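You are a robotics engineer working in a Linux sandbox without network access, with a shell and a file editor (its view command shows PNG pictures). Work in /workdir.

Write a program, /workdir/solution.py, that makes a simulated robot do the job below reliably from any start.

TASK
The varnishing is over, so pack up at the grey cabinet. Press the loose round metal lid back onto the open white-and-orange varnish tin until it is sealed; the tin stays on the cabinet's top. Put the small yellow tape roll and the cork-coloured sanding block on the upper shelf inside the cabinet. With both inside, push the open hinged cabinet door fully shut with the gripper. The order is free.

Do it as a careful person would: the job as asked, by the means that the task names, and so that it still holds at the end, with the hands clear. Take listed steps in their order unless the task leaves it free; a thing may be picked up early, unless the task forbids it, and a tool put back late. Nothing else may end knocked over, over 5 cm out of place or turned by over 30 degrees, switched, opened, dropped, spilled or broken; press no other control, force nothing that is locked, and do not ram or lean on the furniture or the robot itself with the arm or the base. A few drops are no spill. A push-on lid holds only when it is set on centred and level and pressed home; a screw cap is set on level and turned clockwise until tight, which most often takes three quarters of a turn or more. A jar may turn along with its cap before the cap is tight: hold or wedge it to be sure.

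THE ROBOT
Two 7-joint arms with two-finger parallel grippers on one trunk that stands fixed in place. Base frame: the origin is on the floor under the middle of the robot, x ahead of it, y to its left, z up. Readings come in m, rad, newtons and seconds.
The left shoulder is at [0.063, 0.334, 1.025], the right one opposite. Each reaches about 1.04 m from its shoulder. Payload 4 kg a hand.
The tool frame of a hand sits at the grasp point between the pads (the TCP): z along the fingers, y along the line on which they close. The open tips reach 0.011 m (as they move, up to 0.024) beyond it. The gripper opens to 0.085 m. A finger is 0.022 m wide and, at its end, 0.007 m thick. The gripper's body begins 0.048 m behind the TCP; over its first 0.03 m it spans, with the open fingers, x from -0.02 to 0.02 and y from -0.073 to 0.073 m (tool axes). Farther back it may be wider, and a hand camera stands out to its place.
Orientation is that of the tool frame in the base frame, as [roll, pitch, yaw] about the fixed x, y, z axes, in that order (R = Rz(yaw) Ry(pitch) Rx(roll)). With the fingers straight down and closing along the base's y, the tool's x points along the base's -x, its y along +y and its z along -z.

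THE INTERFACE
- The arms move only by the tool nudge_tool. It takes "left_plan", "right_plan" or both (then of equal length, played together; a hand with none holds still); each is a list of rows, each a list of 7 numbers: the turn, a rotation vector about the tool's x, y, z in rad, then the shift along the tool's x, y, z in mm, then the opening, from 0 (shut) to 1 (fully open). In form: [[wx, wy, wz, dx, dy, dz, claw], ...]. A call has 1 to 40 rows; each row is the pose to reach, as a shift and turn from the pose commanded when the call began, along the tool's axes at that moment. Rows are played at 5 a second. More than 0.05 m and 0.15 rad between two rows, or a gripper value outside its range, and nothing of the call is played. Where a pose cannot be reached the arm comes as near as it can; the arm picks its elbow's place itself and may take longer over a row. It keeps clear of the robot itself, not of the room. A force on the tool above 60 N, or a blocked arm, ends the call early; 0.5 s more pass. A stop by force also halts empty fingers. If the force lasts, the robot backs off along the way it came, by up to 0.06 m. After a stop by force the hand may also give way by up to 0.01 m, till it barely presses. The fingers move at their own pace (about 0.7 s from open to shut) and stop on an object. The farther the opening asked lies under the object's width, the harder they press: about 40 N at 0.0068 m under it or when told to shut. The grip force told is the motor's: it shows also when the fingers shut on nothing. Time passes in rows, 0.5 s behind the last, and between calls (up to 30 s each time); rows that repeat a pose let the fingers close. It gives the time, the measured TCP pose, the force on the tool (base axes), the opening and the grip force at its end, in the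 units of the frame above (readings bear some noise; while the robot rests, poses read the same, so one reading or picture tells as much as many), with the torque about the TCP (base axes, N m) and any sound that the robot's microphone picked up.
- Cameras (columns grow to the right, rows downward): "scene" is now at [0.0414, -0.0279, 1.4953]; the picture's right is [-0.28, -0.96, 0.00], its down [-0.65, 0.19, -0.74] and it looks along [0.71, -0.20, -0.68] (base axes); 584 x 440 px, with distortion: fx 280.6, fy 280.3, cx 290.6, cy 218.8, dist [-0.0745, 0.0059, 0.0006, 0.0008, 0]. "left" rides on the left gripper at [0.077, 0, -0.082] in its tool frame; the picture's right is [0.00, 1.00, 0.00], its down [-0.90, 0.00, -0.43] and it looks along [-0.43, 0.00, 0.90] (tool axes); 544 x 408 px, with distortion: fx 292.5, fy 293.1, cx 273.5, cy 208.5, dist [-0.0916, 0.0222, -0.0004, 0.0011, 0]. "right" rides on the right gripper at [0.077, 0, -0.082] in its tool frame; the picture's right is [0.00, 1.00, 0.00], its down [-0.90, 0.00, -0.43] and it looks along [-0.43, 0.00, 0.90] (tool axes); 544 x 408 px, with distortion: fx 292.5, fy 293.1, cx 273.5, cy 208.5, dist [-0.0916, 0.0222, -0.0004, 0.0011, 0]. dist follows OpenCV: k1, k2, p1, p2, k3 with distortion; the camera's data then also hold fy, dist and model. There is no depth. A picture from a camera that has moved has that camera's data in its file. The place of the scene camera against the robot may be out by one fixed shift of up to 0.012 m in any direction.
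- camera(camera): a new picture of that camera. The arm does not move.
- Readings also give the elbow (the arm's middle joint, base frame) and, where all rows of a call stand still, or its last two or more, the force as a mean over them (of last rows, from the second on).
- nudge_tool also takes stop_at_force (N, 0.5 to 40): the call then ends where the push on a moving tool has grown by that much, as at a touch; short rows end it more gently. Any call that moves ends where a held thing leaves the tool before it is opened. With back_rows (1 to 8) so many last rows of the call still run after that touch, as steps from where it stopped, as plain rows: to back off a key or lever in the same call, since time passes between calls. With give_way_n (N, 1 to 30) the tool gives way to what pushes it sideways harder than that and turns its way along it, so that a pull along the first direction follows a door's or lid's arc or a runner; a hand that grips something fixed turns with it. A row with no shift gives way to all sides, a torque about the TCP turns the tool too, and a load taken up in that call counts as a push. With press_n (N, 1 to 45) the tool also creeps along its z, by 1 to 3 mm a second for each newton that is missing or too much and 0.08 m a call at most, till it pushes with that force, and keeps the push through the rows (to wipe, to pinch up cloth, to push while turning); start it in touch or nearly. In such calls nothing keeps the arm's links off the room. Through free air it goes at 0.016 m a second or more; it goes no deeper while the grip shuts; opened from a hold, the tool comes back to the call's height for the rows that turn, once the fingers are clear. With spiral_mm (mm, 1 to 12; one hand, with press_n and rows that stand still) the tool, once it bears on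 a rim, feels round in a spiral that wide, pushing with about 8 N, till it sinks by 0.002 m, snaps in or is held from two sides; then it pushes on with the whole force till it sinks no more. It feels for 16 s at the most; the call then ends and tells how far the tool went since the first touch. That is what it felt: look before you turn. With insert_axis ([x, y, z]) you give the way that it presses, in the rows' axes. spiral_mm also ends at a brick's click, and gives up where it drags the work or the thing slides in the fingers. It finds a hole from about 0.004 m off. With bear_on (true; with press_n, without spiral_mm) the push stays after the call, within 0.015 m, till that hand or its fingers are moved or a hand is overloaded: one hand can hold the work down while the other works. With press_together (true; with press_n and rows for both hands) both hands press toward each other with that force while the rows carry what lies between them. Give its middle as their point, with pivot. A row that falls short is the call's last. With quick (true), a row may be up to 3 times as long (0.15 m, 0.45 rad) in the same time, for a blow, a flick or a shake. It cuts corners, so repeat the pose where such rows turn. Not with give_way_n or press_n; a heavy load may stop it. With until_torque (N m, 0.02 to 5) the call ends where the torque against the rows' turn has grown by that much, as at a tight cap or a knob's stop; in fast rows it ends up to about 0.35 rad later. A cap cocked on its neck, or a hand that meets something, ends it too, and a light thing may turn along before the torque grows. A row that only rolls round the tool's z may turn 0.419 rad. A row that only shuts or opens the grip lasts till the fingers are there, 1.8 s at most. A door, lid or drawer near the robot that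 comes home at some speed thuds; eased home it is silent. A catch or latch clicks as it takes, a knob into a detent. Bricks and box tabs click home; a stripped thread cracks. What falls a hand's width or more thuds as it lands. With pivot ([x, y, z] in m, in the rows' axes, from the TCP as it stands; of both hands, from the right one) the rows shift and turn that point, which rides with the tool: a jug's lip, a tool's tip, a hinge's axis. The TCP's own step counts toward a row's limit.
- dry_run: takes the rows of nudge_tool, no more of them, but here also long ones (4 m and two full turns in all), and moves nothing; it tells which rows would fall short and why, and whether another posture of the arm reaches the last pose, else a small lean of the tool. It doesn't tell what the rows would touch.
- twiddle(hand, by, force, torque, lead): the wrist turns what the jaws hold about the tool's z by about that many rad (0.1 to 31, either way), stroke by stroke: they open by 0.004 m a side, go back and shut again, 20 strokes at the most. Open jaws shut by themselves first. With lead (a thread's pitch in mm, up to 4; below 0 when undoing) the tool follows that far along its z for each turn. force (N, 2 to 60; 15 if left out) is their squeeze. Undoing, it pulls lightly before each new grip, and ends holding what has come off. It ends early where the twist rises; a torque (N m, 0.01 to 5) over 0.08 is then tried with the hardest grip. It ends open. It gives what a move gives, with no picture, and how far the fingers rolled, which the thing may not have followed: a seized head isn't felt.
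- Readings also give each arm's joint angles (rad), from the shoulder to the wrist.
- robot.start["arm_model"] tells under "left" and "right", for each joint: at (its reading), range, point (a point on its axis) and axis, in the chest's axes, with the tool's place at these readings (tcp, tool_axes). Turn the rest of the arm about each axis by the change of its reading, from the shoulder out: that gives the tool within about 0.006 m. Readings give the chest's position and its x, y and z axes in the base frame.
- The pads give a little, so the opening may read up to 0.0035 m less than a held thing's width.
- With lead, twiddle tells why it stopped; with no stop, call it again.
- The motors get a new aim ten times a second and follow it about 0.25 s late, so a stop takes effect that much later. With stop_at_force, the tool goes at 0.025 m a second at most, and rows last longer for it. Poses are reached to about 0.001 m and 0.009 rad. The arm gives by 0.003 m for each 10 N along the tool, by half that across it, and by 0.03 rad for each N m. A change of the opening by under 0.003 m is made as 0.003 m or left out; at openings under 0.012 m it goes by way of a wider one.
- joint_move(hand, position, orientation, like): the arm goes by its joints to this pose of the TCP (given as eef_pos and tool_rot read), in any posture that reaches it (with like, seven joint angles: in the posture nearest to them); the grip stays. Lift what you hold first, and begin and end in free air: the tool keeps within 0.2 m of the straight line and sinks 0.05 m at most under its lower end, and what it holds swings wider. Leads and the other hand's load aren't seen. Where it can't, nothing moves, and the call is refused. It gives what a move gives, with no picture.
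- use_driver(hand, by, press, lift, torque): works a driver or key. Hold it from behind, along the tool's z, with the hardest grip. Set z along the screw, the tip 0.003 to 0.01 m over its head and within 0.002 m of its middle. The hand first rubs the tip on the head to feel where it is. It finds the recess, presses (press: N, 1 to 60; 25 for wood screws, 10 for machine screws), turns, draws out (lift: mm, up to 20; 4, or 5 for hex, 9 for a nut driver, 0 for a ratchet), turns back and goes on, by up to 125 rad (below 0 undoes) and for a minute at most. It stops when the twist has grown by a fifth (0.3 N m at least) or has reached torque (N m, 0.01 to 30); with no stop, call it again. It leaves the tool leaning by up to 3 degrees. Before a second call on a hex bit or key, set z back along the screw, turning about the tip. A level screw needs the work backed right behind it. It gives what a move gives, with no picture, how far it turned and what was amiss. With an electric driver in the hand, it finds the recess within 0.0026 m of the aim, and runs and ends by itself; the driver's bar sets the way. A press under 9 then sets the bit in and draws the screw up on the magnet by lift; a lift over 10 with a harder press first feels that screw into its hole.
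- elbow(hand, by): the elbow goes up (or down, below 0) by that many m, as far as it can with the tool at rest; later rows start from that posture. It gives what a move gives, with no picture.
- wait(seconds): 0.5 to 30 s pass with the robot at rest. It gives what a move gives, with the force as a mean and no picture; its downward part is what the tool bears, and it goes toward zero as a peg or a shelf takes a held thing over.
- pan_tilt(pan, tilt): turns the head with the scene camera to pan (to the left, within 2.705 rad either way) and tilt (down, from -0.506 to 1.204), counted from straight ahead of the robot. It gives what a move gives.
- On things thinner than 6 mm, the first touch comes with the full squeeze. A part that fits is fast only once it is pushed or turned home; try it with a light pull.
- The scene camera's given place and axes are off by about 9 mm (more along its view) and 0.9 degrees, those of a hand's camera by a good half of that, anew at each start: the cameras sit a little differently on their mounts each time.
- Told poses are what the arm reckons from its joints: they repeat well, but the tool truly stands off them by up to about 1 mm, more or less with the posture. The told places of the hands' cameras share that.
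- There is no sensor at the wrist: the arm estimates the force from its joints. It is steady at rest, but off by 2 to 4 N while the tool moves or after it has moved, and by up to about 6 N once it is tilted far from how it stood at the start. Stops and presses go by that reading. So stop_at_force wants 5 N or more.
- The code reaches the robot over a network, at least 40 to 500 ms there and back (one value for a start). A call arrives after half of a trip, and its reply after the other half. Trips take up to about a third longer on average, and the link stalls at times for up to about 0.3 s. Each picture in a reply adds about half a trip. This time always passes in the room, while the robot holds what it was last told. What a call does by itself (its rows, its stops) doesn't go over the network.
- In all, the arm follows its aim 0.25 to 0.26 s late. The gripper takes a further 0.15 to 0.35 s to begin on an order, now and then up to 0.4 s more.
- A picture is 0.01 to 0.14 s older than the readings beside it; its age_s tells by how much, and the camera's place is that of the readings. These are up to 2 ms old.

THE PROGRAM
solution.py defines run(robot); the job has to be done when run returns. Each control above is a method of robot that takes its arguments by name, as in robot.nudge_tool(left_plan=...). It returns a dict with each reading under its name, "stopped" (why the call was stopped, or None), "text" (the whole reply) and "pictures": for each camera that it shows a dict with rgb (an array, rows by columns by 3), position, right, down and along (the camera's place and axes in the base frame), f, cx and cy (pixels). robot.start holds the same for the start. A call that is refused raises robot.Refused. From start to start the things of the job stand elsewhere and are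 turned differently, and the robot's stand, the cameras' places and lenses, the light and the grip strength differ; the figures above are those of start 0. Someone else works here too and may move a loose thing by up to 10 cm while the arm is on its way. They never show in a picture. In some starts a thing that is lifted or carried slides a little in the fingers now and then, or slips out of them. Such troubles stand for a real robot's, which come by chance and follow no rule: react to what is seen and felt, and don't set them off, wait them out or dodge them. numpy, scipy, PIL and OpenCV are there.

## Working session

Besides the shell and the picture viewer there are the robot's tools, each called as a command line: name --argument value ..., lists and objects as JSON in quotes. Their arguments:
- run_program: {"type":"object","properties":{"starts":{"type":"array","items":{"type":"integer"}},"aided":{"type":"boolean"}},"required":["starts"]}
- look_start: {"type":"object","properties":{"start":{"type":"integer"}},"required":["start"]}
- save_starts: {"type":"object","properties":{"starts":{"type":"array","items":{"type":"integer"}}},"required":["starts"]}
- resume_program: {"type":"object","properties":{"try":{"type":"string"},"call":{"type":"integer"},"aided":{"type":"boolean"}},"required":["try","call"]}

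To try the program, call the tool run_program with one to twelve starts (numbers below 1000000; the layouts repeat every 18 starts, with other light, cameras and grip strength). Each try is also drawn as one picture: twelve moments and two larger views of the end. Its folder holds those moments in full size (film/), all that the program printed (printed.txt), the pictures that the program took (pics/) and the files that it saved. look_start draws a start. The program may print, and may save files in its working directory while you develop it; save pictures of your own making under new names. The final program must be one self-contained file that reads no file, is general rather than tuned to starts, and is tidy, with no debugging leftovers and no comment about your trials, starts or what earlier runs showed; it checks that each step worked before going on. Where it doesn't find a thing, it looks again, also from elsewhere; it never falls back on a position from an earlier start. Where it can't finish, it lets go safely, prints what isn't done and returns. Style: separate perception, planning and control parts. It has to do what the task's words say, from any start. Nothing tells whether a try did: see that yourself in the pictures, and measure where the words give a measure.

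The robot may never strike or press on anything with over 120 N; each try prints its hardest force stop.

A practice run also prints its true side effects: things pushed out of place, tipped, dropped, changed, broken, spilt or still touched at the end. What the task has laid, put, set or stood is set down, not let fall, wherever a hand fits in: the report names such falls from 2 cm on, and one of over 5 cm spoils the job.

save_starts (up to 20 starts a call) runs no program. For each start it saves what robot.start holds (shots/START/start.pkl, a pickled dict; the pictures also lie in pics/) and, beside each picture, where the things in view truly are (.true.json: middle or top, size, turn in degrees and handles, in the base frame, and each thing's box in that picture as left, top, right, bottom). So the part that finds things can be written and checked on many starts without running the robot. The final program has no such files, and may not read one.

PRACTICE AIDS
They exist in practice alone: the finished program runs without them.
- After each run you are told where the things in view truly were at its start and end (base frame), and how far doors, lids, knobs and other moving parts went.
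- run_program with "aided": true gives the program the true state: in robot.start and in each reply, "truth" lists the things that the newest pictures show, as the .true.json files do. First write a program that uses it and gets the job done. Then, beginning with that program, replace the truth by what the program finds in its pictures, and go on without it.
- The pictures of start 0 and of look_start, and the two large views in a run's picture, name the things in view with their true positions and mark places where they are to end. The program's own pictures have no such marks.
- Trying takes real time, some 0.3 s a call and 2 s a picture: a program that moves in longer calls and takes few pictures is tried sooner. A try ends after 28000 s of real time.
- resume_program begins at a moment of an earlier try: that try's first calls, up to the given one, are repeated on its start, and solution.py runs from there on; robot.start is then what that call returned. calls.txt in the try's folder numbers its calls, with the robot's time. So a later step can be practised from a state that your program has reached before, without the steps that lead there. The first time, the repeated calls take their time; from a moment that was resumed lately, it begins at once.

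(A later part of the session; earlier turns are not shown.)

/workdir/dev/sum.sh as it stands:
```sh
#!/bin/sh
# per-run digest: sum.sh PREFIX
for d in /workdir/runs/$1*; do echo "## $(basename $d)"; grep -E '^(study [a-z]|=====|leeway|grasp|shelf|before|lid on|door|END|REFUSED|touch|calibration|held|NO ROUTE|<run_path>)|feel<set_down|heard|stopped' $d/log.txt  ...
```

run_program --starts '[54,55,56,57,58,59,60,61,62,63,64,65]'

```text
start 54: the program ran to its end; ended at 542 s after 188 calls; force stops 0; side effects: none; picture: runs/023_start54/film.png
truly, at the start (base frame, m): wood varnish tin middle [0.726, -0.083, 0.958], turned -153.0 degrees; insulating tape middle [0.921, -0.055, 0.909], turned 48.0 degrees; top grey cabinet shelf top [0.885, 0.0, 0.482], turned -90.0 degrees; sanding block middle [0.725, 0.286, 0.915], turned -143.0 degrees; right grey cabinet door middle [0.475, -0.371, 0.47], turned to 100.0 degrees (shut 0.0, open 105.0); lid middle [0.71, 0.041, 0.902], turned -90.0 degrees
truly, at the end (base frame, m): wood varnish tin middle [0.726, -0.084, 0.958], turned -154.0 degrees; insulating tape middle [0.767, -0.101, 0.491], turned 76.0 degrees; top grey cabinet shelf top [0.885, 0.0, 0.482], turned -90.0 degrees; right grey cabinet door middle [0.657, -0.175, 0.47], turned to -0.0 degrees (shut 0.0, open 105.0)
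truly, parts that move: right grey cabinet door turns from 0 (shut) to 105 (open) degrees: 100 at the start, 0 to 100 on the way, -0 at the end; left grey cabinet door turns from 0 (shut) to 105 (open) degrees: 0 at the start, 0 to 0 on the way, 0 at the end
To get the tape on the upper shelf: the fingers missed it.
To get the tape on the upper shelf: it no longer lay where it was seen.
Done: the tape on the upper shelf.
Done: the block on the upper shelf.
Done: the door shut.
Done: the lid pressed onto the tin.

start 55: the program ran to its end; ended at 415 s after 154 calls; force stops 0; side effects: none; picture: runs/023_start55/film.png
truly, at the start (base frame, m): wood varnish tin middle [0.728, 0.001, 0.958], turned 168.0 degrees; insulating tape middle [0.735, 0.229, 0.909], turned 58.0 degrees; top grey cabinet shelf top [0.696, 0.202, 0.482], turned -45.0 degrees; sanding block middle [0.424, 0.323, 0.915], turned 88.0 degrees; right grey cabinet door middle [0.669, -0.35, 0.47], turned to 100.0 degrees (shut 0.0, open 105.0); lid middle [0.518, 0.132, 0.902], turned -45.0 degrees
truly, at the end (base frame, m): wood varnish tin middle [0.729, 0.002, 0.958], turned 168.0 degrees; insulating tape middle [0.708, 0.016, 0.491], turned 73.0 degrees; right grey cabinet door middle [0.659, -0.083, 0.47], turned to -0.0 degrees (shut 0.0, open 105.0)
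truly, parts that move: right grey cabinet door turns from 0 (shut) to 105 (open) degrees: 100 at the start, -0 to 100 on the way, -0 at the end; left grey cabinet door turns from 0 (shut) to 105 (open) degrees: 0 at the start, 0 to 0 on the way, 0 at the end; light switch rocker turns from -7 (shut) to 7 (open) degrees: 7 at the start, 7 to 7 on the way, 7 at the end
Done: the tape on the upper shelf.
Done: the block on the upper shelf.
Done: the door shut.
Done: the lid pressed onto the tin.

start 56: the program ran to its end; ended at 388 s after 155 calls; force stops 0; side effects: none; picture: runs/023_start56/film.png
truly, at the start (base frame, m): wood varnish tin middle [0.653, 0.077, 0.958], turned 8.0 degrees; insulating tape middle [0.57, 0.219, 0.909], turned 132.0 degrees; top grey cabinet shelf top [0.626, 0.272, 0.482], turned -45.0 degrees; sanding block middle [0.398, 0.34, 0.915], turned -43.0 degrees; right grey cabinet door middle [0.598, -0.28, 0.47], turned to 100.0 degrees (shut 0.0, open 105.0); lid middle [0.44, 0.211, 0.902], turned -45.0 degrees; dustpan middle [0.539, 0.48, 0.932], turned -45.0 degrees
truly, at the end (base frame, m): wood varnish tin middle [0.653, 0.078, 0.958], turned 8.0 degrees; insulating tape middle [0.725, 0.002, 0.491], turned 111.0 degrees; top grey cabinet shelf top [0.626, 0.272, 0.482], turned -45.0 degrees; sanding block middle [0.635, 0.14, 0.497], turned -120.0 degrees; right grey cabinet door middle [0.588, -0.012, 0.47], turned to -0.0 degrees (shut 0.0, open 105.0)
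truly, parts that move: right grey cabinet door turns from 0 (shut) to 105 (open) degrees: 100 at the start, -0 to 100 on the way, -0 at the end; left grey cabinet door turns from 0 (shut) to 105 (open) degrees: 0 at the start, 0 to 0 on the way, 0 at the end
Done: the tape on the upper shelf.
Done: the block on the upper shelf.
Done: the door shut.
Done: the lid pressed onto the tin.

start 57: the program ran to its end; ended at 455 s after 175 calls; force stops 0; side effects: none; picture: runs/023_start57/film.png
truly, at the start (base frame, m): wood varnish tin middle [0.73, -0.431, 0.958], turned -126.0 degrees; insulating tape middle [0.929, -0.306, 0.909], turned 1.0 degrees; top grey cabinet shelf top [0.835, -0.35, 0.482], turned -90.0 degrees; sanding block middle [0.682, -0.083, 0.915], turned -172.0 degrees; right grey cabinet door middle [0.425, -0.721, 0.47], turned to 100.0 degrees (shut 0.0, open 105.0); lid middle [0.66, -0.201, 0.902], turned -90.0 degrees
truly, at the end (base frame, m): wood varnish tin middle [0.73, -0.431, 0.958], turned -126.0 degrees; insulating tape middle [0.717, -0.61, 0.491], turned 0.0 degrees; sanding block middle [0.713, -0.488, 0.497], turned -180.0 degrees; right grey cabinet door middle [0.607, -0.525, 0.47], turned to -0.0 degrees (shut 0.0, open 105.0)
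truly, parts that move: right grey cabinet door turns from 0 (shut) to 105 (open) degrees: 100 at the start, -0 to 100 on the way, -0 at the end; left grey cabinet door turns from 0 (shut) to 105 (open) degrees: 0 at the start, 0 to 0 on the way, 0 at the end
To get the block on the upper shelf: it slipped out of the fingers.
To get the block on the upper shelf: it slid in the fingers.
Done: the tape on the upper shelf.
Done: the block on the upper shelf.
Done: the door shut.
Done: the lid pressed onto the tin.

start 58: the program ran to its end; ended at 498 s after 182 calls; force stops 0; side effects: none; picture: runs/023_start58/film.png
truly, at the start (base frame, m): wood varnish tin middle [0.66, 0.054, 0.958], turned 55.0 degrees; insulating tape middle [0.697, 0.317, 0.909], turned -75.0 degrees; top grey cabinet shelf top [0.626, 0.272, 0.482], turned -45.0 degrees; sanding block middle [0.331, 0.29, 0.915], turned 124.0 degrees; right grey cabinet door middle [0.598, -0.28, 0.47], turned to 100.0 degrees (shut 0.0, open 105.0); lid middle [0.45, 0.2, 0.902], turned -45.0 degrees; dustpan middle [0.55, 0.469, 0.932], turned -45.0 degrees
truly, at the end (base frame, m): wood varnish tin middle [0.66, 0.055, 0.958], turned 55.0 degrees; right grey cabinet door middle [0.588, -0.013, 0.47], turned to -0.0 degrees (shut 0.0, open 105.0)
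truly, parts that move: right grey cabinet door turns from 0 (shut) to 105 (open) degrees: 100 at the start, -0 to 100 on the way, -0 at the end; left grey cabinet door turns from 0 (shut) to 105 (open) degrees: 0 at the start, 0 to 0 on the way, 0 at the end
To get the block on the upper shelf: it slipped out of the fingers.
Done: the tape on the upper shelf.
Done: the block on the upper shelf.
Done: the door shut.
Done: the lid pressed onto the tin.

start 59: the program ran to its end; ended at 421 s after 155 calls; force stops 0; side effects: none; picture: runs/023_start59/film.png
truly, at the start (base frame, m): wood varnish tin middle [0.739, 0.018, 0.958], turned 160.0 degrees; insulating tape middle [0.566, 0.194, 0.909], turned 39.0 degrees; top grey cabinet shelf top [0.626, 0.272, 0.482], turned -45.0 degrees; sanding block middle [0.391, 0.383, 0.915], turned -34.0 degrees; right grey cabinet door middle [0.598, -0.28, 0.47], turned to 100.0 degrees (shut 0.0, open 105.0); lid middle [0.431, 0.22, 0.902], turned -45.0 degrees
truly, at the end (base frame, m): wood varnish tin middle [0.739, 0.018, 0.958], turned 160.0 degrees; insulating tape middle [0.722, 0.006, 0.491], turned 13.0 degrees; sanding block middle [0.609, 0.119, 0.497], turned -120.0 degrees; right grey cabinet door middle [0.588, -0.013, 0.47], turned to -0.0 degrees (shut 0.0, open 105.0)
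truly, parts that move: right grey cabinet door turns from 0 (shut) to 105 (open) degrees: 100 at the start, 0 to 100 on the way, -0 at the end; left grey cabinet door turns from 0 (shut) to 105 (open) degrees: 0 at the start, 0 to 0 on the way, 0 at the end
Done: the tape on the upper shelf.
Done: the block on the upper shelf.
Done: the door shut.
Done: the lid pressed onto the tin.

start 60: the program ran to its end; ended at 459 s after 169 calls; force stops 0; side effects: none; picture: runs/023_start60/film.png
truly, at the start (base frame, m): wood varnish tin middle [0.781, -0.01, 0.958], turned -7.0 degrees; insulating tape middle [0.803, 0.153, 0.909], turned 176.0 degrees; top grey cabinet shelf top [0.885, 0.0, 0.482], turned -90.0 degrees; sanding block middle [0.768, 0.325, 0.915], turned 34.0 degrees; right grey cabinet door middle [0.475, -0.371, 0.47], turned to 100.0 degrees (shut 0.0, open 105.0)
truly, at the end (base frame, m): wood varnish tin middle [0.781, -0.01, 0.958], turned -7.0 degrees; insulating tape middle [0.799, -0.26, 0.491], turned 150.0 degrees; sanding block middle [0.762, -0.143, 0.497], turned -15.0 degrees; right grey cabinet door middle [0.657, -0.175, 0.47], turned to -0.0 degrees (shut 0.0, open 105.0)
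truly, parts that move: right grey cabinet door turns from 0 (shut) to 105 (open) degrees: 100 at the start, -0 to 100 on the way, -0 at the end; left grey cabinet door turns from 0 (shut) to 105 (open) degrees: 0 at the start, 0 to 0 on the way, 0 at the end
Done: the tape on the upper shelf.
Done: the block on the upper shelf.
Done: the door shut.
Done: the lid pressed onto the tin.

start 61: the program ran to its end; ended at 436 s after 165 calls; force stops 0; side effects: none; picture: runs/023_start61/film.png
truly, at the start (base frame, m): wood varnish tin middle [0.655, 0.098, 0.958], turned 43.0 degrees; insulating tape middle [0.735, 0.339, 0.909], turned 50.0 degrees; top grey cabinet shelf top [0.626, 0.272, 0.482], turned -45.0 degrees; sanding block middle [0.402, 0.296, 0.915], turned 31.0 degrees; right grey cabinet door middle [0.598, -0.28, 0.47], turned to 100.0 degrees (shut 0.0, open 105.0); lid middle [0.463, 0.187, 0.902], turned -45.0 degrees
truly, at the end (base frame, m): wood varnish tin middle [0.655, 0.098, 0.958], turned 43.0 degrees; right grey cabinet door middle [0.588, -0.013, 0.47], turned to -0.0 degrees (shut 0.0, open 105.0)
truly, parts that move: right grey cabinet door turns from 0 (shut) to 105 (open) degrees: 100 at the start, -0 to 100 on the way, -0 at the end; left grey cabinet door turns from 0 (shut) to 105 (open) degrees: 0 at the start, 0 to 0 on the way, 0 at the end
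Done: the tape on the upper shelf.
Done: the block on the upper shelf.
Done: the door shut.
Done: the lid pressed onto the tin.

start 62: the program ran to its end; ended at 374 s after 156 calls; force stops 0; side effects: none; picture: runs/023_start62/film.png
truly, at the start (base frame, m): wood varnish tin middle [0.77, 0.133, 0.958], turned -149.0 degrees; insulating tape middle [0.572, 0.229, 0.909], turned -43.0 degrees; sanding block middle [0.42, 0.474, 0.915], turned 10.0 degrees; right grey cabinet door middle [0.668, -0.209, 0.47], turned to 100.0 degrees (shut 0.0, open 105.0); lid middle [0.473, 0.319, 0.902], turned -45.0 degrees
truly, at the end (base frame, m): wood varnish tin middle [0.77, 0.133, 0.958], turned -149.0 degrees; insulating tape middle [0.795, 0.075, 0.491], turned -59.0 degrees; top grey cabinet shelf top [0.696, 0.343, 0.482], turned -45.0 degrees; sanding block middle [0.68, 0.188, 0.497], turned 45.0 degrees; right grey cabinet door middle [0.659, 0.058, 0.47], turned to -0.0 degrees (shut 0.0, open 105.0)
truly, parts that move: right grey cabinet door turns from 0 (shut) to 105 (open) degrees: 100 at the start, -0 to 100 on the way, -0 at the end; left grey cabinet door turns from 0 (shut) to 105 (open) degrees: 0 at the start, 0 to 0 on the way, 0 at the end
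Done: the tape on the upper shelf.
Done: the block on the upper shelf.
Done: the door shut.
Done: the lid pressed onto the tin.

start 63: the program ran to its end; ended at 394 s after 153 calls; force stops 0; side effects: none; picture: runs/023_start63/film.png
truly, at the start (base frame, m): wood varnish tin middle [0.803, 0.001, 0.958], turned -82.0 degrees; insulating tape middle [0.713, 0.095, 0.909], turned -165.0 degrees; top grey cabinet shelf top [0.697, 0.343, 0.482], turned -45.0 degrees; sanding block middle [0.407, 0.474, 0.915], turned -49.0 degrees; right grey cabinet door middle [0.668, -0.209, 0.47], turned to 100.0 degrees (shut 0.0, open 105.0); lid middle [0.542, 0.25, 0.902], turned -45.0 degrees; dustpan middle [0.641, 0.519, 0.932], turned -45.0 degrees
truly, at the end (base frame, m): wood varnish tin middle [0.804, 0.002, 0.958], turned -82.0 degrees; insulating tape middle [0.794, 0.074, 0.491], turned -135.0 degrees; top grey cabinet shelf top [0.697, 0.343, 0.482], turned -45.0 degrees; sanding block middle [0.704, 0.211, 0.497], turned -120.0 degrees; right grey cabinet door middle [0.659, 0.058, 0.47], turned to -0.0 degrees (shut 0.0, open 105.0)
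truly, parts that move: right grey cabinet door turns from 0 (shut) to 105 (open) degrees: 100 at the start, 0 to 100 on the way, -0 at the end; left grey cabinet door turns from 0 (shut) to 105 (open) degrees: 0 at the start, 0 to 0 on the way, 0 at the end
Done: the tape on the upper shelf.
Done: the block on the upper shelf.
Done: the door shut.
Done: the lid pressed onto the tin.

start 64: the program ran to its end; ended at 501 s after 206 calls; force stops 0; side effects: none; picture: runs/023_start64/film.png
truly, at the start (base frame, m): wood varnish tin middle [0.858, -0.091, 0.958], turned -96.0 degrees; insulating tape middle [0.907, 0.078, 0.909], turned -116.0 degrees; top grey cabinet shelf top [0.985, 0.0, 0.482], turned -90.0 degrees; sanding block middle [0.817, 0.278, 0.915], turned 150.0 degrees; right grey cabinet door middle [0.575, -0.371, 0.47], turned to 100.0 degrees (shut 0.0, open 105.0)
truly, at the end (base frame, m): wood varnish tin middle [0.858, -0.091, 0.958], turned -96.0 degrees; sanding block middle [0.864, -0.14, 0.497], turned 165.0 degrees; right grey cabinet door middle [0.757, -0.175, 0.47], turned to -0.0 degrees (shut 0.0, open 105.0)
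truly, parts that move: right grey cabinet door turns from 0 (shut) to 105 (open) degrees: 100 at the start, 0 to 100 on the way, -0 at the end; left grey cabinet door turns from 0 (shut) to 105 (open) degrees: 0 at the start, 0 to 0 on the way, 0 at the end
Done: the tape on the upper shelf.
Done: the block on the upper shelf.
Done: the door shut.
Done: the lid pressed onto the tin.

start 65: the program ran to its end; ended at 444 s after 167 calls; force stops 0; side effects: none; picture: runs/023_start65/film.png
truly, at the start (base frame, m): wood varnish tin middle [0.817, -0.021, 0.958], turned 43.0 degrees; insulating tape middle [0.779, 0.113, 0.909], turned -14.0 degrees; sanding block middle [0.412, 0.371, 0.915], turned 154.0 degrees; right grey cabinet door middle [0.739, -0.28, 0.47], turned to 100.0 degrees (shut 0.0, open 105.0); lid middle [0.588, 0.204, 0.902], turned -45.0 degrees; dustpan middle [0.687, 0.472, 0.932], turned -45.0 degrees
truly, at the end (base frame, m): wood varnish tin middle [0.818, -0.021, 0.958], turned 43.0 degrees; insulating tape middle [0.781, 0.087, 0.491], turned 66.0 degrees; top grey cabinet shelf top [0.767, 0.272, 0.482], turned -45.0 degrees; sanding block middle [0.866, 0.0, 0.497], turned 0.0 degrees; right grey cabinet door middle [0.729, -0.013, 0.47], turned to -0.0 degrees (shut 0.0, open 105.0)
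truly, parts that move: right grey cabinet door turns from 0 (shut) to 105 (open) degrees: 100 at the start, 0 to 100 on the way, -0 at the end; left grey cabinet door turns from 0 (shut) to 105 (open) degrees: 0 at the start, 0 to 0 on the way, 0 at the end
Done: the tape on the upper shelf.
Done: the block on the upper shelf.
Done: the door shut.
Done: the lid pressed onto the tin.
```

```bash
cd /workdir/dev; ./sum.sh 023 150 | grep -E '^(##|shelf|door|END|lid on|leeway|grasp|REFUSED|NO ROUTE)|heard' | cut -c1-60,100-230 | head -230
```

```text
## 023_start54
grasp tape right [50. 30.] True 0.06 1.0
grasp tape left [-30. 40.] True 0.06 1.0
grasp tape left [-40. 40.] False 0.0 1.0
grasp tape left [-30. 40.] True 0.0 1.0
REFUSED [ 1.2481 0.5403 0.4675 1.8495 -2.1063 -0.6216 1.2159
shelf tape [ 0.1203, -0.1001, 0.482 ], [ 0.0053, -0. , 0. ],
grasp block right [35.9424 50. ] True 0.0 1.0
shelf block None
shelf block [ 0.1167, -0.2606, 0.482 ], [ 0.0017, -0.0006, 0
door 100.0
door 34.0
 . r 395.9 push_home<run<pursue [ 0.5729 -0.0452 0.8383] err1.2] w 0.0 22.1 heard: click
door gap -0.0024 True
door None
lid on tin [ 0.702 -0.0816 1.017 ] [-0.0211 0.001 0.117 ] 0.
lid on tin [ 0.7244 -0.0821 1.017 ] [0.0013 0.0005 0.117 ] 0
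 . r 532.7 press<press<centre_and_press [ 0.7273 -0.083 1.04-3.4, 35.5] w 0.0 20.0 heard: snap
END [True, True, True, True] 542.0
## 023_start55
grasp tape left [30. 60.] True 0.015 1.0
grasp tape left [20. 50.] True 0.0 1.0
shelf tape [ 0.1145, -0.1417, 0.482 ], [ 0.0008, -0.0016, 0.
grasp block right [87.5021 40. ] True 0.0 1.0
shelf block [ 0.1565, -0.2627, 0.482 ], [0.0065, 0.0027, 0. 
door 100.5000
door 34.0
 . r 290.4 push_home<run<pursue [ 0.5499 -0.0824 0.8382] err.2] w 0.0 32.7 heard: click
door gap -0.0015 True
door None
lid on tin [ 0.7134 -0.0128 1.017 ] [-0.0152 -0.0143 0.117 ]
lid on tin [0.7292 0.0013 1.017 ] [ 0.0005 -0.0002 0.117 ] 0
 . r 405.2 press<press<centre_and_press [0.726 0.0008 1.04714, 26.4] w 0.0 30.7 heard: snap
END [True, True, True, True] 414.4
## 023_start56
grasp tape right [50. 50.] True 0.0 1.0
shelf tape [ 0.118 , -0.2605, 0.482 ], [0.0024, 0.0017, 0. ]
grasp block left [137.2851 50. ] True 0.0 1.0
NO ROUTE no free route leads there
shelf block None
shelf block [ 0.1525, -0.1003, 0.482 ], [0.002 , 0.0016, 0. 
door 100.0
door 33.0
 . r 271.4 feel<push_home<run [0.4868 0.0454 0.8383] err [-3 0.0 16.1 heard: click | stopped in row 14 right ha
door gap -0.0035 True
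door None
lid on tin [0.641 0.059 1.017] [-0.0106 -0.0181 0.117 ] 0.94
lid on tin [0.6502 0.0776 1.017 ] [-0.0014 0.0005 0.117 ] 0.
 . r 375.7 feel<press<centre_and_press [0.6522 0.0784 1.0464, 0.9] w 0.0 17.3 heard: snap | stopped in row 9 ri
END [True, True, True, True] 387.8
## 023_start57
grasp tape right [-20. 50.] True 0.015 1.0
shelf tape [ 0.1205, -0.2609, 0.482 ], [ 0.0055, -0.0009, 0.
grasp block right [ 8.5476 60. ] True 0.0 1.0
grasp block right [ 7.6986 50. ] True 0.0 1.0
grasp block right [ 7.7643 60. ] True 0.0 1.0
shelf block None
shelf block [ 0.117 , -0.1388, 0.482 ], [0.002 , 0.0012, 0. 
door 100.0
door 33.5
 . r 319.1 push_home<run<pursue [ 0.5301 -0.4511 0.8394] err2] w 0.0 20.1 heard: click
door gap -0.0028 True
REFUSED [-0.4824 0.0439 0.0588 2.1205 0.3396 0.2926 0.0068]
door None
lid on tin [ 0.7141 -0.415 1.017 ] [-0.0153 0.0157 0.117 ] 0
lid on tin [ 0.7281 -0.4301 1.017 ] [-0.0012 0.0007 0.117 ] 
 . r 435.9 feel<press<centre_and_press [ 0.7259 -0.4302 1.040.7, 4.5] w 0.0 15.0 heard: snap | stopped in row 9
END [True, True, True, True] 454.7
## 023_start58
grasp tape left [50. 40.] True 0.015 1.0
grasp tape left [30. 50.] True 0.0 1.0
shelf tape [ 0.1153, -0.0982, 0.482 ], [-0.0011, 0.0015, 0. 
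grasp block right [124.3143 50. ] True 0.015 1.0
grasp block right [116.5453 50. ] True 0.015 1.0
shelf block [ 0.1154, -0.2193, 0.482 ], [-0.0002, 0.0008, 0.
door 100.0
door 33.5
 . r 351.8 push_home<run<pursue [0.4547 0.0089 0.8381] err [ w 0.0 15.9 heard: click
door gap -0.0010 True
door None
lid on tin [0.6407 0.046 1.017 ] [-0.0192 -0.0095 0.117 ] 0.
lid on tin [0.6592 0.0579 1.017 ] [-0.0008 0.0024 0.117 ] 0.
 . l 485.2 feel<press<centre_and_press [0.6654 0.0554 1.0459 0.6] w 0.0 13.4 heard: snap | stopped in row 9 lef
END [True, True, True, True] 497.5
## 023_start59
grasp tape right [60. 50.] True 0.0 1.0
shelf tape [ 0.1177, -0.2603, 0.482 ], [0.0021, 0.0017, 0. ]
grasp block left [146.305 50. ] True 0.0 1.0
NO ROUTE no free route leads there
shelf block [ 0.1183, -0.0988, 0.482 ], [0.0014, 0.0032, 0. 
door 100.0
door 34.0
 . r 294.0 push_home<run<pursue [0.4534 0.01 0.8382] err [-0w 0.0 24.6 heard: click
door gap -0.0015 True
door None
lid on tin [0.7182 0.011 1.017 ] [-0.0204 -0.0074 0.117 ] 0.
lid on tin [0.7384 0.0182 1.017 ] [-0.0002 -0.0002 0.117 ] 0
 . r 410.8 press<press<centre_and_press [0.7352 0.0162 1.046-5.8, 26.0] w 0.0 20.6 heard: snap
END [True, True, True, True] 420.7
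## 023_start60
grasp tape right [10. 40.] True 0.0 1.0
shelf tape [ 0.1529, -0.2595, 0.482 ], [0.0029, 0.0005, 0. ]
grasp block left [34.1411 75. ] False 0.015 1.0
NO ROUTE no free route leads there
grasp block left [34.6041 50. ] True 0.0 1.0
shelf block [ 0.1179, -0.1417, 0.482 ], [ 0.0029, -0.0017, 0
door 100.0
door 34.5
REFUSED [ 1.2549 0.8734 1.0093 2.1708 -0.0644 -1.456 -0.8349
REFUSED [ 1.2001 0.8581 0.46 2.2008 -0.8561 -1.3965 -0.4174]
REFUSED [ 1.2766 0.8316 1.0815 2.1649 0.105 -1.4122 -0.8867]
 . r 304.6 feel<push_home<run [ 0.6235 -0.0415 0.8382] err [3] w 0.0 18.4 heard: click | stopped in row 15 righ
door gap -0.0045 True
door None
lid on tin [ 0.7581 -0.0054 1.017 ] [-0.0198 0.0061 0.117 ] 
lid on tin [ 0.7761 -0.0131 1.017 ] [-0.0017 -0.0016 0.117 ]
 . r 431.0 rise<press<centre_and_press [ 0.771 -0.0162 1.128-0.3, 0.8] w 0.0 17.0 heard: snap
NO ROUTE no free route leads there
NO ROUTE no free route leads there
END [True, True, True, True] 459.0
## 023_start61
grasp tape left [70. 50.] True 0.015 1.0
grasp tape left [90. 60.] True 0.0 1.0
shelf tape None
shelf tape [ 0.1155, -0.2208, 0.482 ], [ 0.0009, -0.0002, 0.
grasp block right [30.7463 50. ] True 0.0 1.0
shelf block [ 0.1207, -0.0999, 0.482 ], [0.004 , 0.0041, 0. 
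door 100.0
door 34.0
 . r 308.7 feel<push_home<run [0.4852 0.047 0.8386] err [-3.w 0.0 32.3 heard: click | stopped in row 14 right h
door gap -0.0021 True
door None
lid on tin [0.635 0.089 1.017] [-0.0196 -0.0079 0.117 ] 0.94
lid on tin [0.6543 0.0996 1.017 ] [-0.0003 0.0028 0.117 ] 0.
 . l 427.0 press<press<centre_and_press [0.6595 0.0969 1.045, 26.7] w 0.0 29.8 heard: snap
END [True, True, True, True] 435.8
## 023_start62
grasp tape right [30. 50.] True 0.0 1.0
shelf tape None
shelf tape [ 0.1163, -0.2621, 0.482 ], [ 0.0025, -0.0006, 0.
grasp block left [10.2844 60. ] True 0.0 1.0
shelf block None
shelf block [ 0.1136, -0.1003, 0.482 ], [-0.0008, -0.0011, 0
REFUSED [ 0.566 -0.053 0.2651 2.1071 -0.0393 0.395 0.1895]
door 100.0
door 34.0
 . r 251.0 push_home<run<pursue [0.5221 0.0805 0.8386] err [ 0.0 16.8 heard: click
door gap -0.0014 True
door None
lid on tin [0.7535 0.1216 1.017 ] [-0.0181 -0.0099 0.117 ] 0
lid on tin [0.7708 0.1304 1.017 ] [-0.0008 -0.001 0.117 ] 0.
 . r 364.5 press<press<centre_and_press [0.7648 0.1273 1.0466, 1.6] w 0.0 13.3 heard: snap | stopped in row 12 
END [True, True, True, True] 373.8
## 023_start63
grasp tape right [ 0. 40.] True 0.0 1.0
shelf tape [ 0.1175, -0.2604, 0.482 ], [0.002 , 0.0015, 0. ]
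grasp block left [130.8677 50. ] True 0.0 1.0
shelf block None
shelf block [ 0.1501, -0.1 , 0.482 ], [0.0001, 0.0001, 0. ],
door 100.0
door 34.0
 . r 271.3 push_home<run<pursue [0.5195 0.0798 0.8388] err [w 0.0 27.4 heard: click
door gap -0.0027 True
door None
lid on tin [ 0.784 -0.0096 1.017 ] [-0.0187 -0.0113 0.117 ] 
lid on tin [0.8015 0.0023 1.017 ] [-0.0012 0.0006 0.117 ] 0.
 . r 384.3 press<press<centre_and_press [ 0.795 -0.001 1.045-3.0, 25.4] w 0.0 26.8 heard: snap
END [True, True, True, True] 393.7
## 023_start64
grasp tape left [-40. 30.] False 0.015 1.0
grasp tape right [20. 40.] True 0.015 1.0
shelf tape [ 0.1184, -0.2602, 0.482 ], [ 0.0034, -0.0002, 0.
grasp block left [330.2393 60. ] False 0.0 1.0
grasp block right [34.3434 40. ] True 0.0 1.0
shelf block [ 0.1191, -0.1406, 0.482 ], [ 0.0041, -0.0006, 0
door 99.5
door 34.0
 . r 366.1 push_home<run<pursue [ 0.6757 -0.0553 0.8455] err w 0.0 24.2 heard: click
door gap -0.0001 True
door None
lid on tin [ 0.8363 -0.0836 1.017 ] [-0.0199 0.0062 0.117 ] 
lid on tin [ 0.857 -0.0901 1.017 ] [ 0.0008 -0.0003 0.117 ] 
 . r 490.3 press<press<centre_and_press [ 0.8506 -0.0928 1.0, -0.3, 25.8] w 0.0 19.8 heard: snap
END [True, True, True, True] 500.7
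## 023_start65
grasp tape left [-50. 40.] True 0.0 1.0
shelf tape [ 0.1164, -0.1424, 0.482 ], [ 0.0027, -0.0007, 0.
grasp block left [153.8571 40. ] True 0.015 1.0
NO ROUTE no free route leads there
grasp block left [153.735 40. ] True 0.015 1.0
shelf block None
shelf block [ 0.1151, -0.2617, 0.482 ], [ 0.0013, -0.0011, 0
door 100.0
door 34.0
 . r 328.0 push_home<run<pursue [ 0.6169 -0.0115 0.8427] err3] w 0.0 35.7 heard: click
door gap -0.0018 True
door None
lid on tin [ 0.7989 -0.0334 1.017 ] [-0.0185 -0.0112 0.117 ]
lid on tin [ 0.8172 -0.0236 1.017 ] [-0.0002 -0.0013 0.117 ]
 . r 436.0 press<press<centre_and_press [ 0.8099 -0.0253 1.0 -2.5, 25.3] w 0.0 34.6 heard: snap
END [True, True, True, True] 444.2
```

View /workdir/runs/023_start54/film.png

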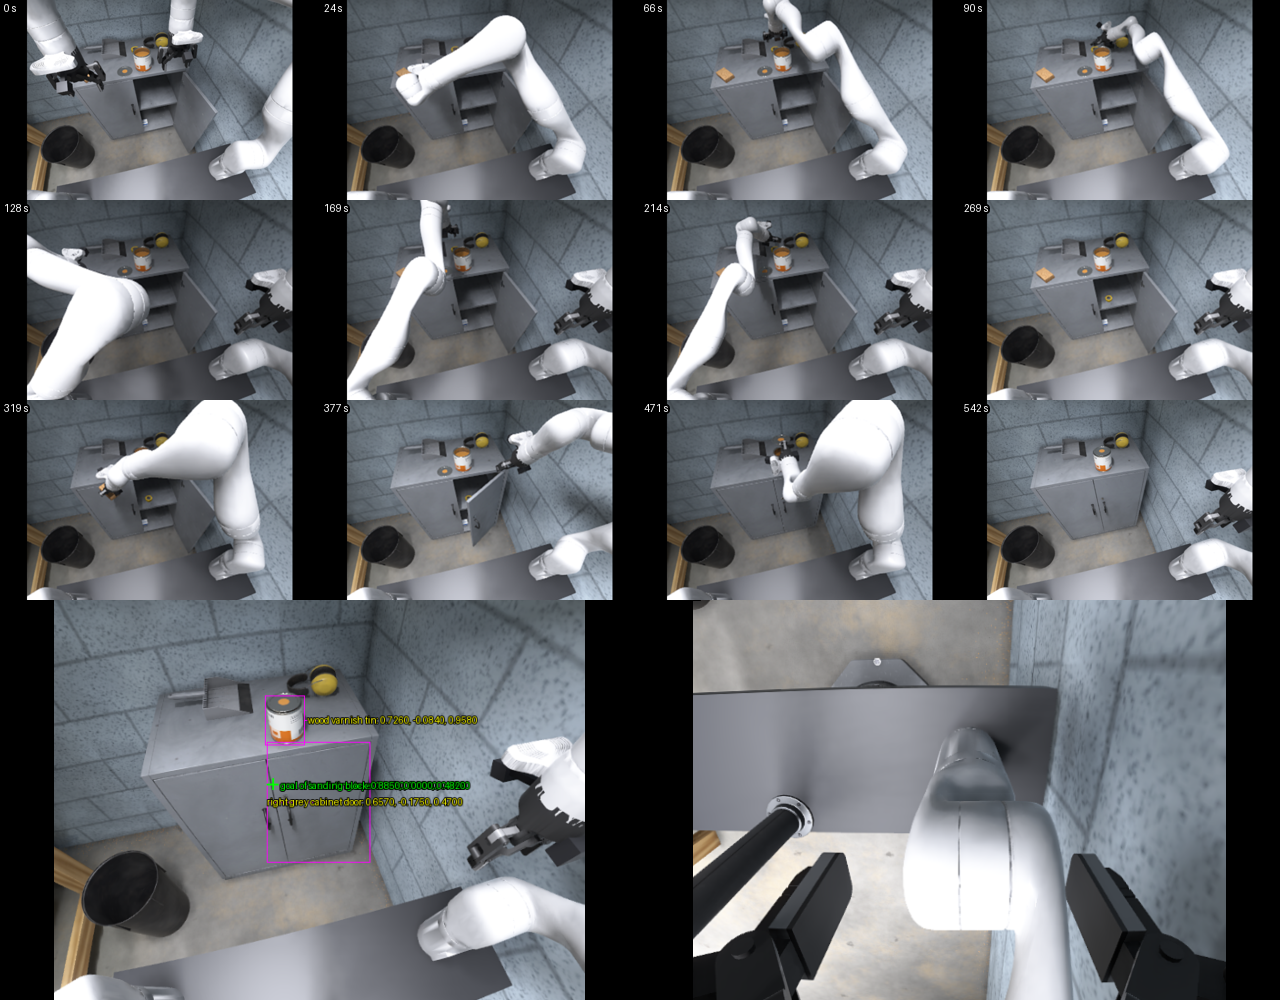

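```bash
cd /workdir/runs; tail -32 023_start60/log.txt | cut -c1-220; echo ------; grep -n -A70 '^grasp tape right' 023_start54/log.txt | cut -c1-200 | head -90
```

```text
plan 9 79 0.0 None [ 0.8877  0.7663 -0.0982  1.436   1.5892  1.2062 -2.151 ] inf
   . r 393.0 swing<reach<reach_with_eithe [ 0.6747 -0.0116  1.0289] err [-0.1  0.3 -0.6] 0.005 F [-1.5, -1.1, 1.3] w 0.085 0.0 
   . r 394.7 swing<reach<reach_with_eithe [0.6641 0.0237 1.064 ] err [-0.1  0.2  0.1] 0.002 F [-2.4, -0.8, 0.8] w 0.085 0.0 
   . r 396.5 grip<centre<centre_and_press [0.6641 0.0236 1.0641] err [-0.1  0.1  0.2] 0.001 F [-2.3, -0.9, 0.8] w 0.0601 0.1 
   . r 397.6 go<centre<centre_and_press [0.6646 0.0236 1.0243] err [0.4 0.1 0.4] 0.004 F [-0.6, -1.9, 2.2] w 0.0601 0.0 
   . r 401.2 feel<centre<centre_and_press [0.7214 0.0058 1.0234] err [-0.2 -0.1 -0.5] 0.002 F [-1.6, -1.6, 1.6] w 0.0601 0.0 
   . r 402.9 centre<centre_and_press<run [0.6642 0.0238 1.0239] err [-0.   0.3  0. ] 0.002 F [-0.3, -1.7, 1.3] w 0.0601 0.2 
   . r 404.7 grip<centre<centre_and_press [0.6643 0.0237 1.0237] err [ 0.1  0.2 -0.2] 0.003 F [-0.6, -1.8, 1.6] w 0.085 0.0 
plan 264 380 0.04 None [ 0.7821  0.4962  0.5978  1.4093  2.5314 -0.577  -2.6815] inf
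   . r 410.4 swing<reach<face<look_at_lid [ 0.7229 -0.0036  1.1008] err [ 0.2  0.4 -0.4] 0.003 F [-1.5, 0.0, 0.8] w 0.085 0.1 
   . r 411.7 swing<reach<face<look_at_lid [ 0.7067 -0.0438  1.0946] err [-0.3 -0.3 -0.2] 0.006 F [-1.1, 0.5, 0.5] w 0.085 0.1 
lid on tin [ 0.7761 -0.0131  1.017 ] [-0.0017 -0.0016  0.117 ] 0.9484902309058615
plan 42 122 0.84 None [ 0.7556  0.6771  0.7487  1.0356  2.4635 -0.9106 -2.7671] inf
   . r 413.9 swing<reach<reach_with_eithe [ 0.7513 -0.0246  1.1103] err [-0.2 -0.4 -0.7] 0.003 F [-0.2, -0.2, 1.4] w 0.085 0.0 
   . r 416.0 grip<press<centre_and_press< [ 0.7511 -0.0244  1.1108] err [-0.4 -0.2 -0.2] 0.003 F [0.0, 0.0, 1.6] w 0.0 16.2 
   . r 417.4 go<press<centre_and_press [ 0.7702 -0.0164  1.0576] err [ 0.5 -0.4 -0.4] 0.003 F [-0.7, -0.1, 0.5] w 0.0 16.8 
   . r 419.8 feel<press<centre_and_press [ 0.7697 -0.0155  1.0456] err [-0.   0.5  7.6] 0.003 F [-0.4, -0.2, 2.1] w 0.0 12.6 stopped in row 9 (right hand): force; 
   . r 422.8 press<press<centre_and_press [ 0.7691 -0.0159  1.045 ] err [-0.6 -0.4 -0.6] 0.033 F [-6.0, -2.5, 25.7] w 0.0 13.6 
   . r 425.9 press<press<centre_and_press [ 0.769  -0.016   1.0448] err [-0.1 -0.1 -0.2] 0.012 F [-9.1, -3.5, 35.5] w 0.0 13.0 
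   . r 429.4 press<press<centre_and_press [ 0.7692 -0.016   1.0454] err [ 0.1 -0.1  0.4] 0.023 F [-0.9, -0.9, 3.7] w 0.0 13.0 stopped in row 12 (right hand): the arm was blocked; the commanded pose is now the measured on
   . r 431.0 rise<press<centre_and_press [ 0.771  -0.0162  1.1281] err [ 1.8 -0.2 -2.3] 0.002 F [-0.8, -0.3, 0.8] w 0.0 17.0 heard: snap
   . r 433.1 grip<press<centre_and_press< [ 0.7705 -0.016   1.1283] err [-0.5  0.2  0.2] 0.0 F [-1.0, -0.1, 1.4] w 0.085 0.0 
plan 108 56 1.92 None [-2.1487 -0.6212 -0.3462  1.9507 -0.2033  1.7792 -2.3678] inf
NO ROUTE no free route leads there
plan 108 56 1.92 None [-2.2717 -0.6484 -0.3628  1.9503 -0.222   1.802  -2.2623] inf
NO ROUTE no free route leads there
plan 108 56 2.51 None [ 0.1101 -0.6258  0.3404  1.969   0.2007  1.7667 -2.9324] inf
   . r 452.6 swing<reach<park<run [ 0.6805 -0.3233  1.4008] err [-0.7 -0.5  0.2] 0.006 F [-0.5, -2.5, 1.8] w 0.085 0.1 
   . r 456.6 swing<reach<park<run [ 0.2155 -0.3876  1.0745] err [-0.6 -0.1 -0.4] 0.006 F [-1.6, 0.4, 1.6] w 0.085 0.1 
   . r 459.0 swing<reach<park<run [ 0.12   -0.4202  1.1202] err [ 0.  -0.2  0.2] 0.004 F [-0.9, 0.1, 0.6] w 0.085 0.0 
DUMP 1 end
END [True, True, True, True] 459.0
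------
31:grasp tape right [50. 30.] True 0.06 1.0
32-   . r 78.7 swing<begin<fetch<run [0.8289 0.0291 1.0627] err [-0.1 -0.4 -0.2] 0.003 F [-0.8, -1.1, -0.6] w 0.0851 0.0 
33-   . r 81.9 swing<begin<fetch<run [ 0.9153 -0.0625  0.9862] err [-0.6 -0.3 -0.5] 0.003 F [-2.9, -1.5, -0.2] w 0.0851 0.1 
34-study tape (array([ 0.9212, -0.0556,  0.9   ]), np.float64(0.87), np.float64(0.0014)) tin(0.725 -0.084 77 s0.94 d6) lid(0.709 0.041 75 s0.90 d3) block(0.726 0.287 -143 s0.94 d4) tape(0.921 -0.056 1
35-   . r 85.1 go<pick<fetch [ 0.915  -0.0634  0.9864] err [-0.2 -0.6 -0.3] 0.003 F [-2.2, -1.1, -0.3] w 0.0851 0.1 
36-   . r 88.6 feel<pick<fetch [ 0.9157 -0.0625  0.9272] err [0.5 0.3 5.5] 0.014 F [-3.3, -1.3, 5.4] w 0.0851 0.2 
37-   . r 90.3 pick<fetch<run [ 0.9154 -0.0638  0.9807] err [ 0.2 -1.  -6. ] 0.01 F [-2.8, -1.5, -1.0] w 0.0851 0.1 
38-TROUBLE Traceback (most recent call last):
39-  File "solution.py", line 2047, in pursue
40-    task.run()
41-    ~~~~~~~~^^
42-  File "solution.py", line 1864, in run
43-    self.fetch(self.worker.find(self.name, -0.5))
44-    ~~~~~~~~~~^^^^^^^^^^^^^^^^^^^^^^^^^^^^^^^^^^^
45-  File "solution.py", line 1879, in fetch
46-    hold, hover, grasp = self.pick(thing, *carry.take.note)
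47-                         ~~~~~~~~~^^^^^^^^^^^^^^^^^^^^^^^^^
48-  File "solution.py", line 1943, in pick
49-    raise Trouble("the fingers missed it")
50-<run_path>.Trouble: the fingers missed it
51-
52-DUMP 1 
53-===== the tape on the upper shelf right 1
54-plan 251 346 0.83 None [ 0.3332  0.9825  0.8065  0.8231 -1.3681  1.1701  1.2081] inf
55-   . r 92.1 swing<reach<face<find [ 0.8829 -0.0677  1.0488] err [-0.3  0.8 -0.4] 0.006 F [-2.9, -1.7, -1.9] w 0.0851 0.0 
56-   . r 93.7 swing<reach<face<find [ 0.8528 -0.1279  1.0187] err [-0.4 -0.3  0.7] 0.004 F [-2.1, -0.8, -0.4] w 0.0851 0.1 
57-study tape (array([ 0.9216, -0.0544,  0.9   ]), np.float64(0.87), np.float64(0.0021)) tin(0.725 -0.084 77 s0.94 d6) lid(0.709 0.041 75 s0.90 d3) block(0.726 0.287 -143 s0.94 d4) tape(0.922 -0.054 6
58-plan 250 362 0.7 None [ 0.6834  1.1171  1.4118  0.5935 -1.1865  1.2476  0.0069] inf
59-   . r 97.6 swing<reach<face<find [ 0.8278 -0.1264  1.0748] err [-0.2 -0.3  0.3] 0.005 F [-1.7, -0.4, -1.4] w 0.0851 0.1 
60-   . r 101.5 swing<reach<face<find [ 0.8416 -0.0597  1.0329] err [ 0.1  0.9 -0.8] 0.004 F [1.2, 0.1, -1.9] w 0.0851 0.1 
61-study tape (array([ 0.9216, -0.055 ,  0.9   ]), np.float64(0.89), np.float64(0.0019)) tin(0.725 -0.084 77 s0.94 d6) lid(0.709 0.041 75 s0.90 d3) block(0.726 0.287 -143 s0.94 d4) tape(0.922 -0.055 1
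62-carry tape left (np.float64(-0.5235987755982988), np.float64(0.6981317007977318)) (array([ 0.7622, -0.0996,  0.482 ]), np.float64(0.00214203137272268)) sway 1.0 route 4
63-grasp tape left [-30.  40.] True 0.06 1.0
64-plan 108 50 2.37 None [ 0.0116 -0.6281 -0.0279  1.9927 -0.0168  1.7767 -0.0375] inf
65-   . r 118.2 swing<reach<park<work_with [ 0.3937 -0.279   1.1906] err [-0.4  0.3 -0.2] 0.006 F [-0.6, -0.7, 1.8] w 0.0851 0.0 
66-   . r 120.8 swing<reach<park<work_with [ 0.1193 -0.3204  1.1198] err [-0.7 -0.4 -0.2] 0.006 F [1.2, -2.0, 2.6] w 0.0851 0.0 
67-plan 99 202 0.06 None [ 1.3826  1.0309  2.1395  1.9899 -1.5774  1.522   1.2131] inf
68-   . l 128.3 swing<reach<calibrate_on<cal [0.5301 0.1602 1.0499] err [0.2 0.  0. ] 0.003 F [0.7, 0.8, -0.2] w 0.0851 0.1 
69-   . l 129.9 swing<reach<calibrate_on<cal [0.5483 0.1141 1.0803] err [-0.2  0.1  0. ] 0.004 F [-0.4, 0.7, 1.0] w 0.0851 0.1 
70-   . l 133.0 go<calibrate_on<calibrate [0.6605 0.1559 0.9952] err [-0.2  0.  -0.2] 0.005 F [-0.3, 0.0, 1.3] w 0.0851 0.1 
71-   . l 136.5 go<calibrate_on<calibrate [0.5903 0.0021 0.9954] err [-0.5  0.1 -0. ] 0.004 F [0.8, 1.1, -0.1] w 0.0851 0.1 
72-   . l 141.0 go<calibrate_on<calibrate [0.6256 0.0793 0.9956] err [-0.1  0.3  0.2] 0.002 F [1.3, -1.2, 0.0] w 0.0851 0.1 
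73-   . l 143.8 go<calibrate_on<calibrate [0.5485 0.1141 1.0806] err [0.  0.1 0.3] 0.003 F [0.6, -0.5, 0.3] w 0.0851 0.1 
74-calibration 5 [-0.0002  0.002  -0.0003  0.005  -0.0039  0.0024] 0.15962930138289266
75-study None None tin(0.725 -0.084 77 s0.94 d6) lid(0.709 0.043 90 s0.94 d3) block(0.726 0.287 -143 s0.94 d4) tape(0.922 -0.055 177 s0.89 d2)
76-study None None tin(0.725 -0.084 77 s0.94 d6) lid(0.709 0.043 93 s0.95 d2) block(0.726 0.287 -143 s0.94 d4) tape(0.922 -0.055 177 s0.89 d2)
77-study None None tin(0.725 -0.084 77 s0.94 d6) lid(0.709 0.043 90 s0.94 d2) block(0.726 0.287 -143 s0.94 d4) tape(0.922 -0.055 177 s0.89 d2)
78-study None None tin(0.725 -0.084 77 s0.94 d6) lid(0.709 0.043 90 s0.94 d2) block(0.726 0.287 -143 s0.94 d4) tape(0.922 -0.055 177 s0.89 d2)
79-study None None tin(0.725 -0.084 77 s0.94 d6) lid(0.709 0.043 90 s0.94 d2) block(0.726 0.287 -143 s0.94 d4) tape(0.922 -0.055 177 s0.89 d2)
80-plan 250 411 0.36 None [ 0.8889  1.3174  1.903   0.5278 -1.4165  1.2327 -0.4156] inf
81-   . l 158.0 swing<reach<face<find [0.7052 0.0314 1.0936] err [-0.   0.3  0.4] 0.002 F [0.3, 0.2, -0.2] w 0.0851 0.0 
82-   . l 162.3 swing<reach<face<find [ 0.8011 -0.0263  1.0807] err [ 0.4  0.6 -0.4] 0.003 F [0.6, 0.8, 0.8] w 0.0851 0.0 
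83-   . l 164.5 swing<reach<face<find [ 0.8227 -0.0619  1.0184] err [-0.2  0.4  0.4] 0.003 F [0.4, 0.2, 0.6] w 0.0851 0.1 
84-study tape (array([ 0.9208, -0.0539,  0.9   ]), np.float64(0.9), np.float64(0.0021)) tin(0.725 -0.084 77 s0.94 d6) lid(0.709 0.043 90 s0.94 d2) block(0.726 0.287 -143 s0.94 d4) tape(0.921 -0.054 -1
85-plan 250 414 0.34 None [ 0.4301  1.2008  1.377   0.5148 -1.8806  1.3656  1.0059] inf
86-   . l 168.8 swing<reach<face<find [ 0.794  -0.011   1.0902] err [0.5 0.6 0.2] 0.005 F [1.3, 0.2, -0.2] w 0.0851 0.0 
87-   . l 173.1 swing<reach<face<find [0.8617 0.025  1.0181] err [ 0.5 -0.2  0.1] 0.005 F [0.2, -0.7, 0.1] w 0.0851 0.0 
88-study tape (array([ 0.9208, -0.0539,  0.9   ]), np.float64(0.9), np.float64(0.0021)) tin(0.725 -0.084 77 s0.94 d6) lid(0.709 0.043 90 s0.94 d2) block(0.726 0.287 -143 s0.94 d4) tape(0.921 -0.054 12
89-carry tape left (np.float64(-0.6981317007977318), np.float64(0.6981317007977318)) (array([ 0.7622, -0.0996,  0.482 ]), np.float64(0.00214203137272268)) sway 1.0 route None
90-carry tape left (np.float64(-0.6981317007977318), np.float64(0.6981317007977318)) (array([0.7316, 0.1603, 0.9   ]), np.float64(0.6347605671272565)) sway 1.0 route 2
91-grasp tape left [-40.  40.] False 0.0 1.0
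92-   . l 188.5 swing<begin<fetch<run [ 0.9143 -0.0491  0.9879] err [-0.1 -0.5 -0.3] 0.004 F [0.3, 0.8, 1.3] w 0.0851 0.0 
93-study tape None tin(0.725 -0.084 77 s0.94 d6) lid(0.709 0.043 90 s0.94 d2) block(0.726 0.287 -143 s0.94 d4) tape(0.921 -0.054 128 s0.90 d2)
94-TROUBLE Traceback (most recent call last):
95-  File "solution.py", line 2047, in pursue
96-    task.run()
97-    ~~~~~~~~^^
98-  File "solution.py", line 1864, in run
99-    self.fetch(self.worker.find(self.name, -0.5))
100-    ~~~~~~~~~~^^^^^^^^^^^^^^^^^^^^^^^^^^^^^^^^^^^
101-  File "solution.py", line 1879, in fetch
```

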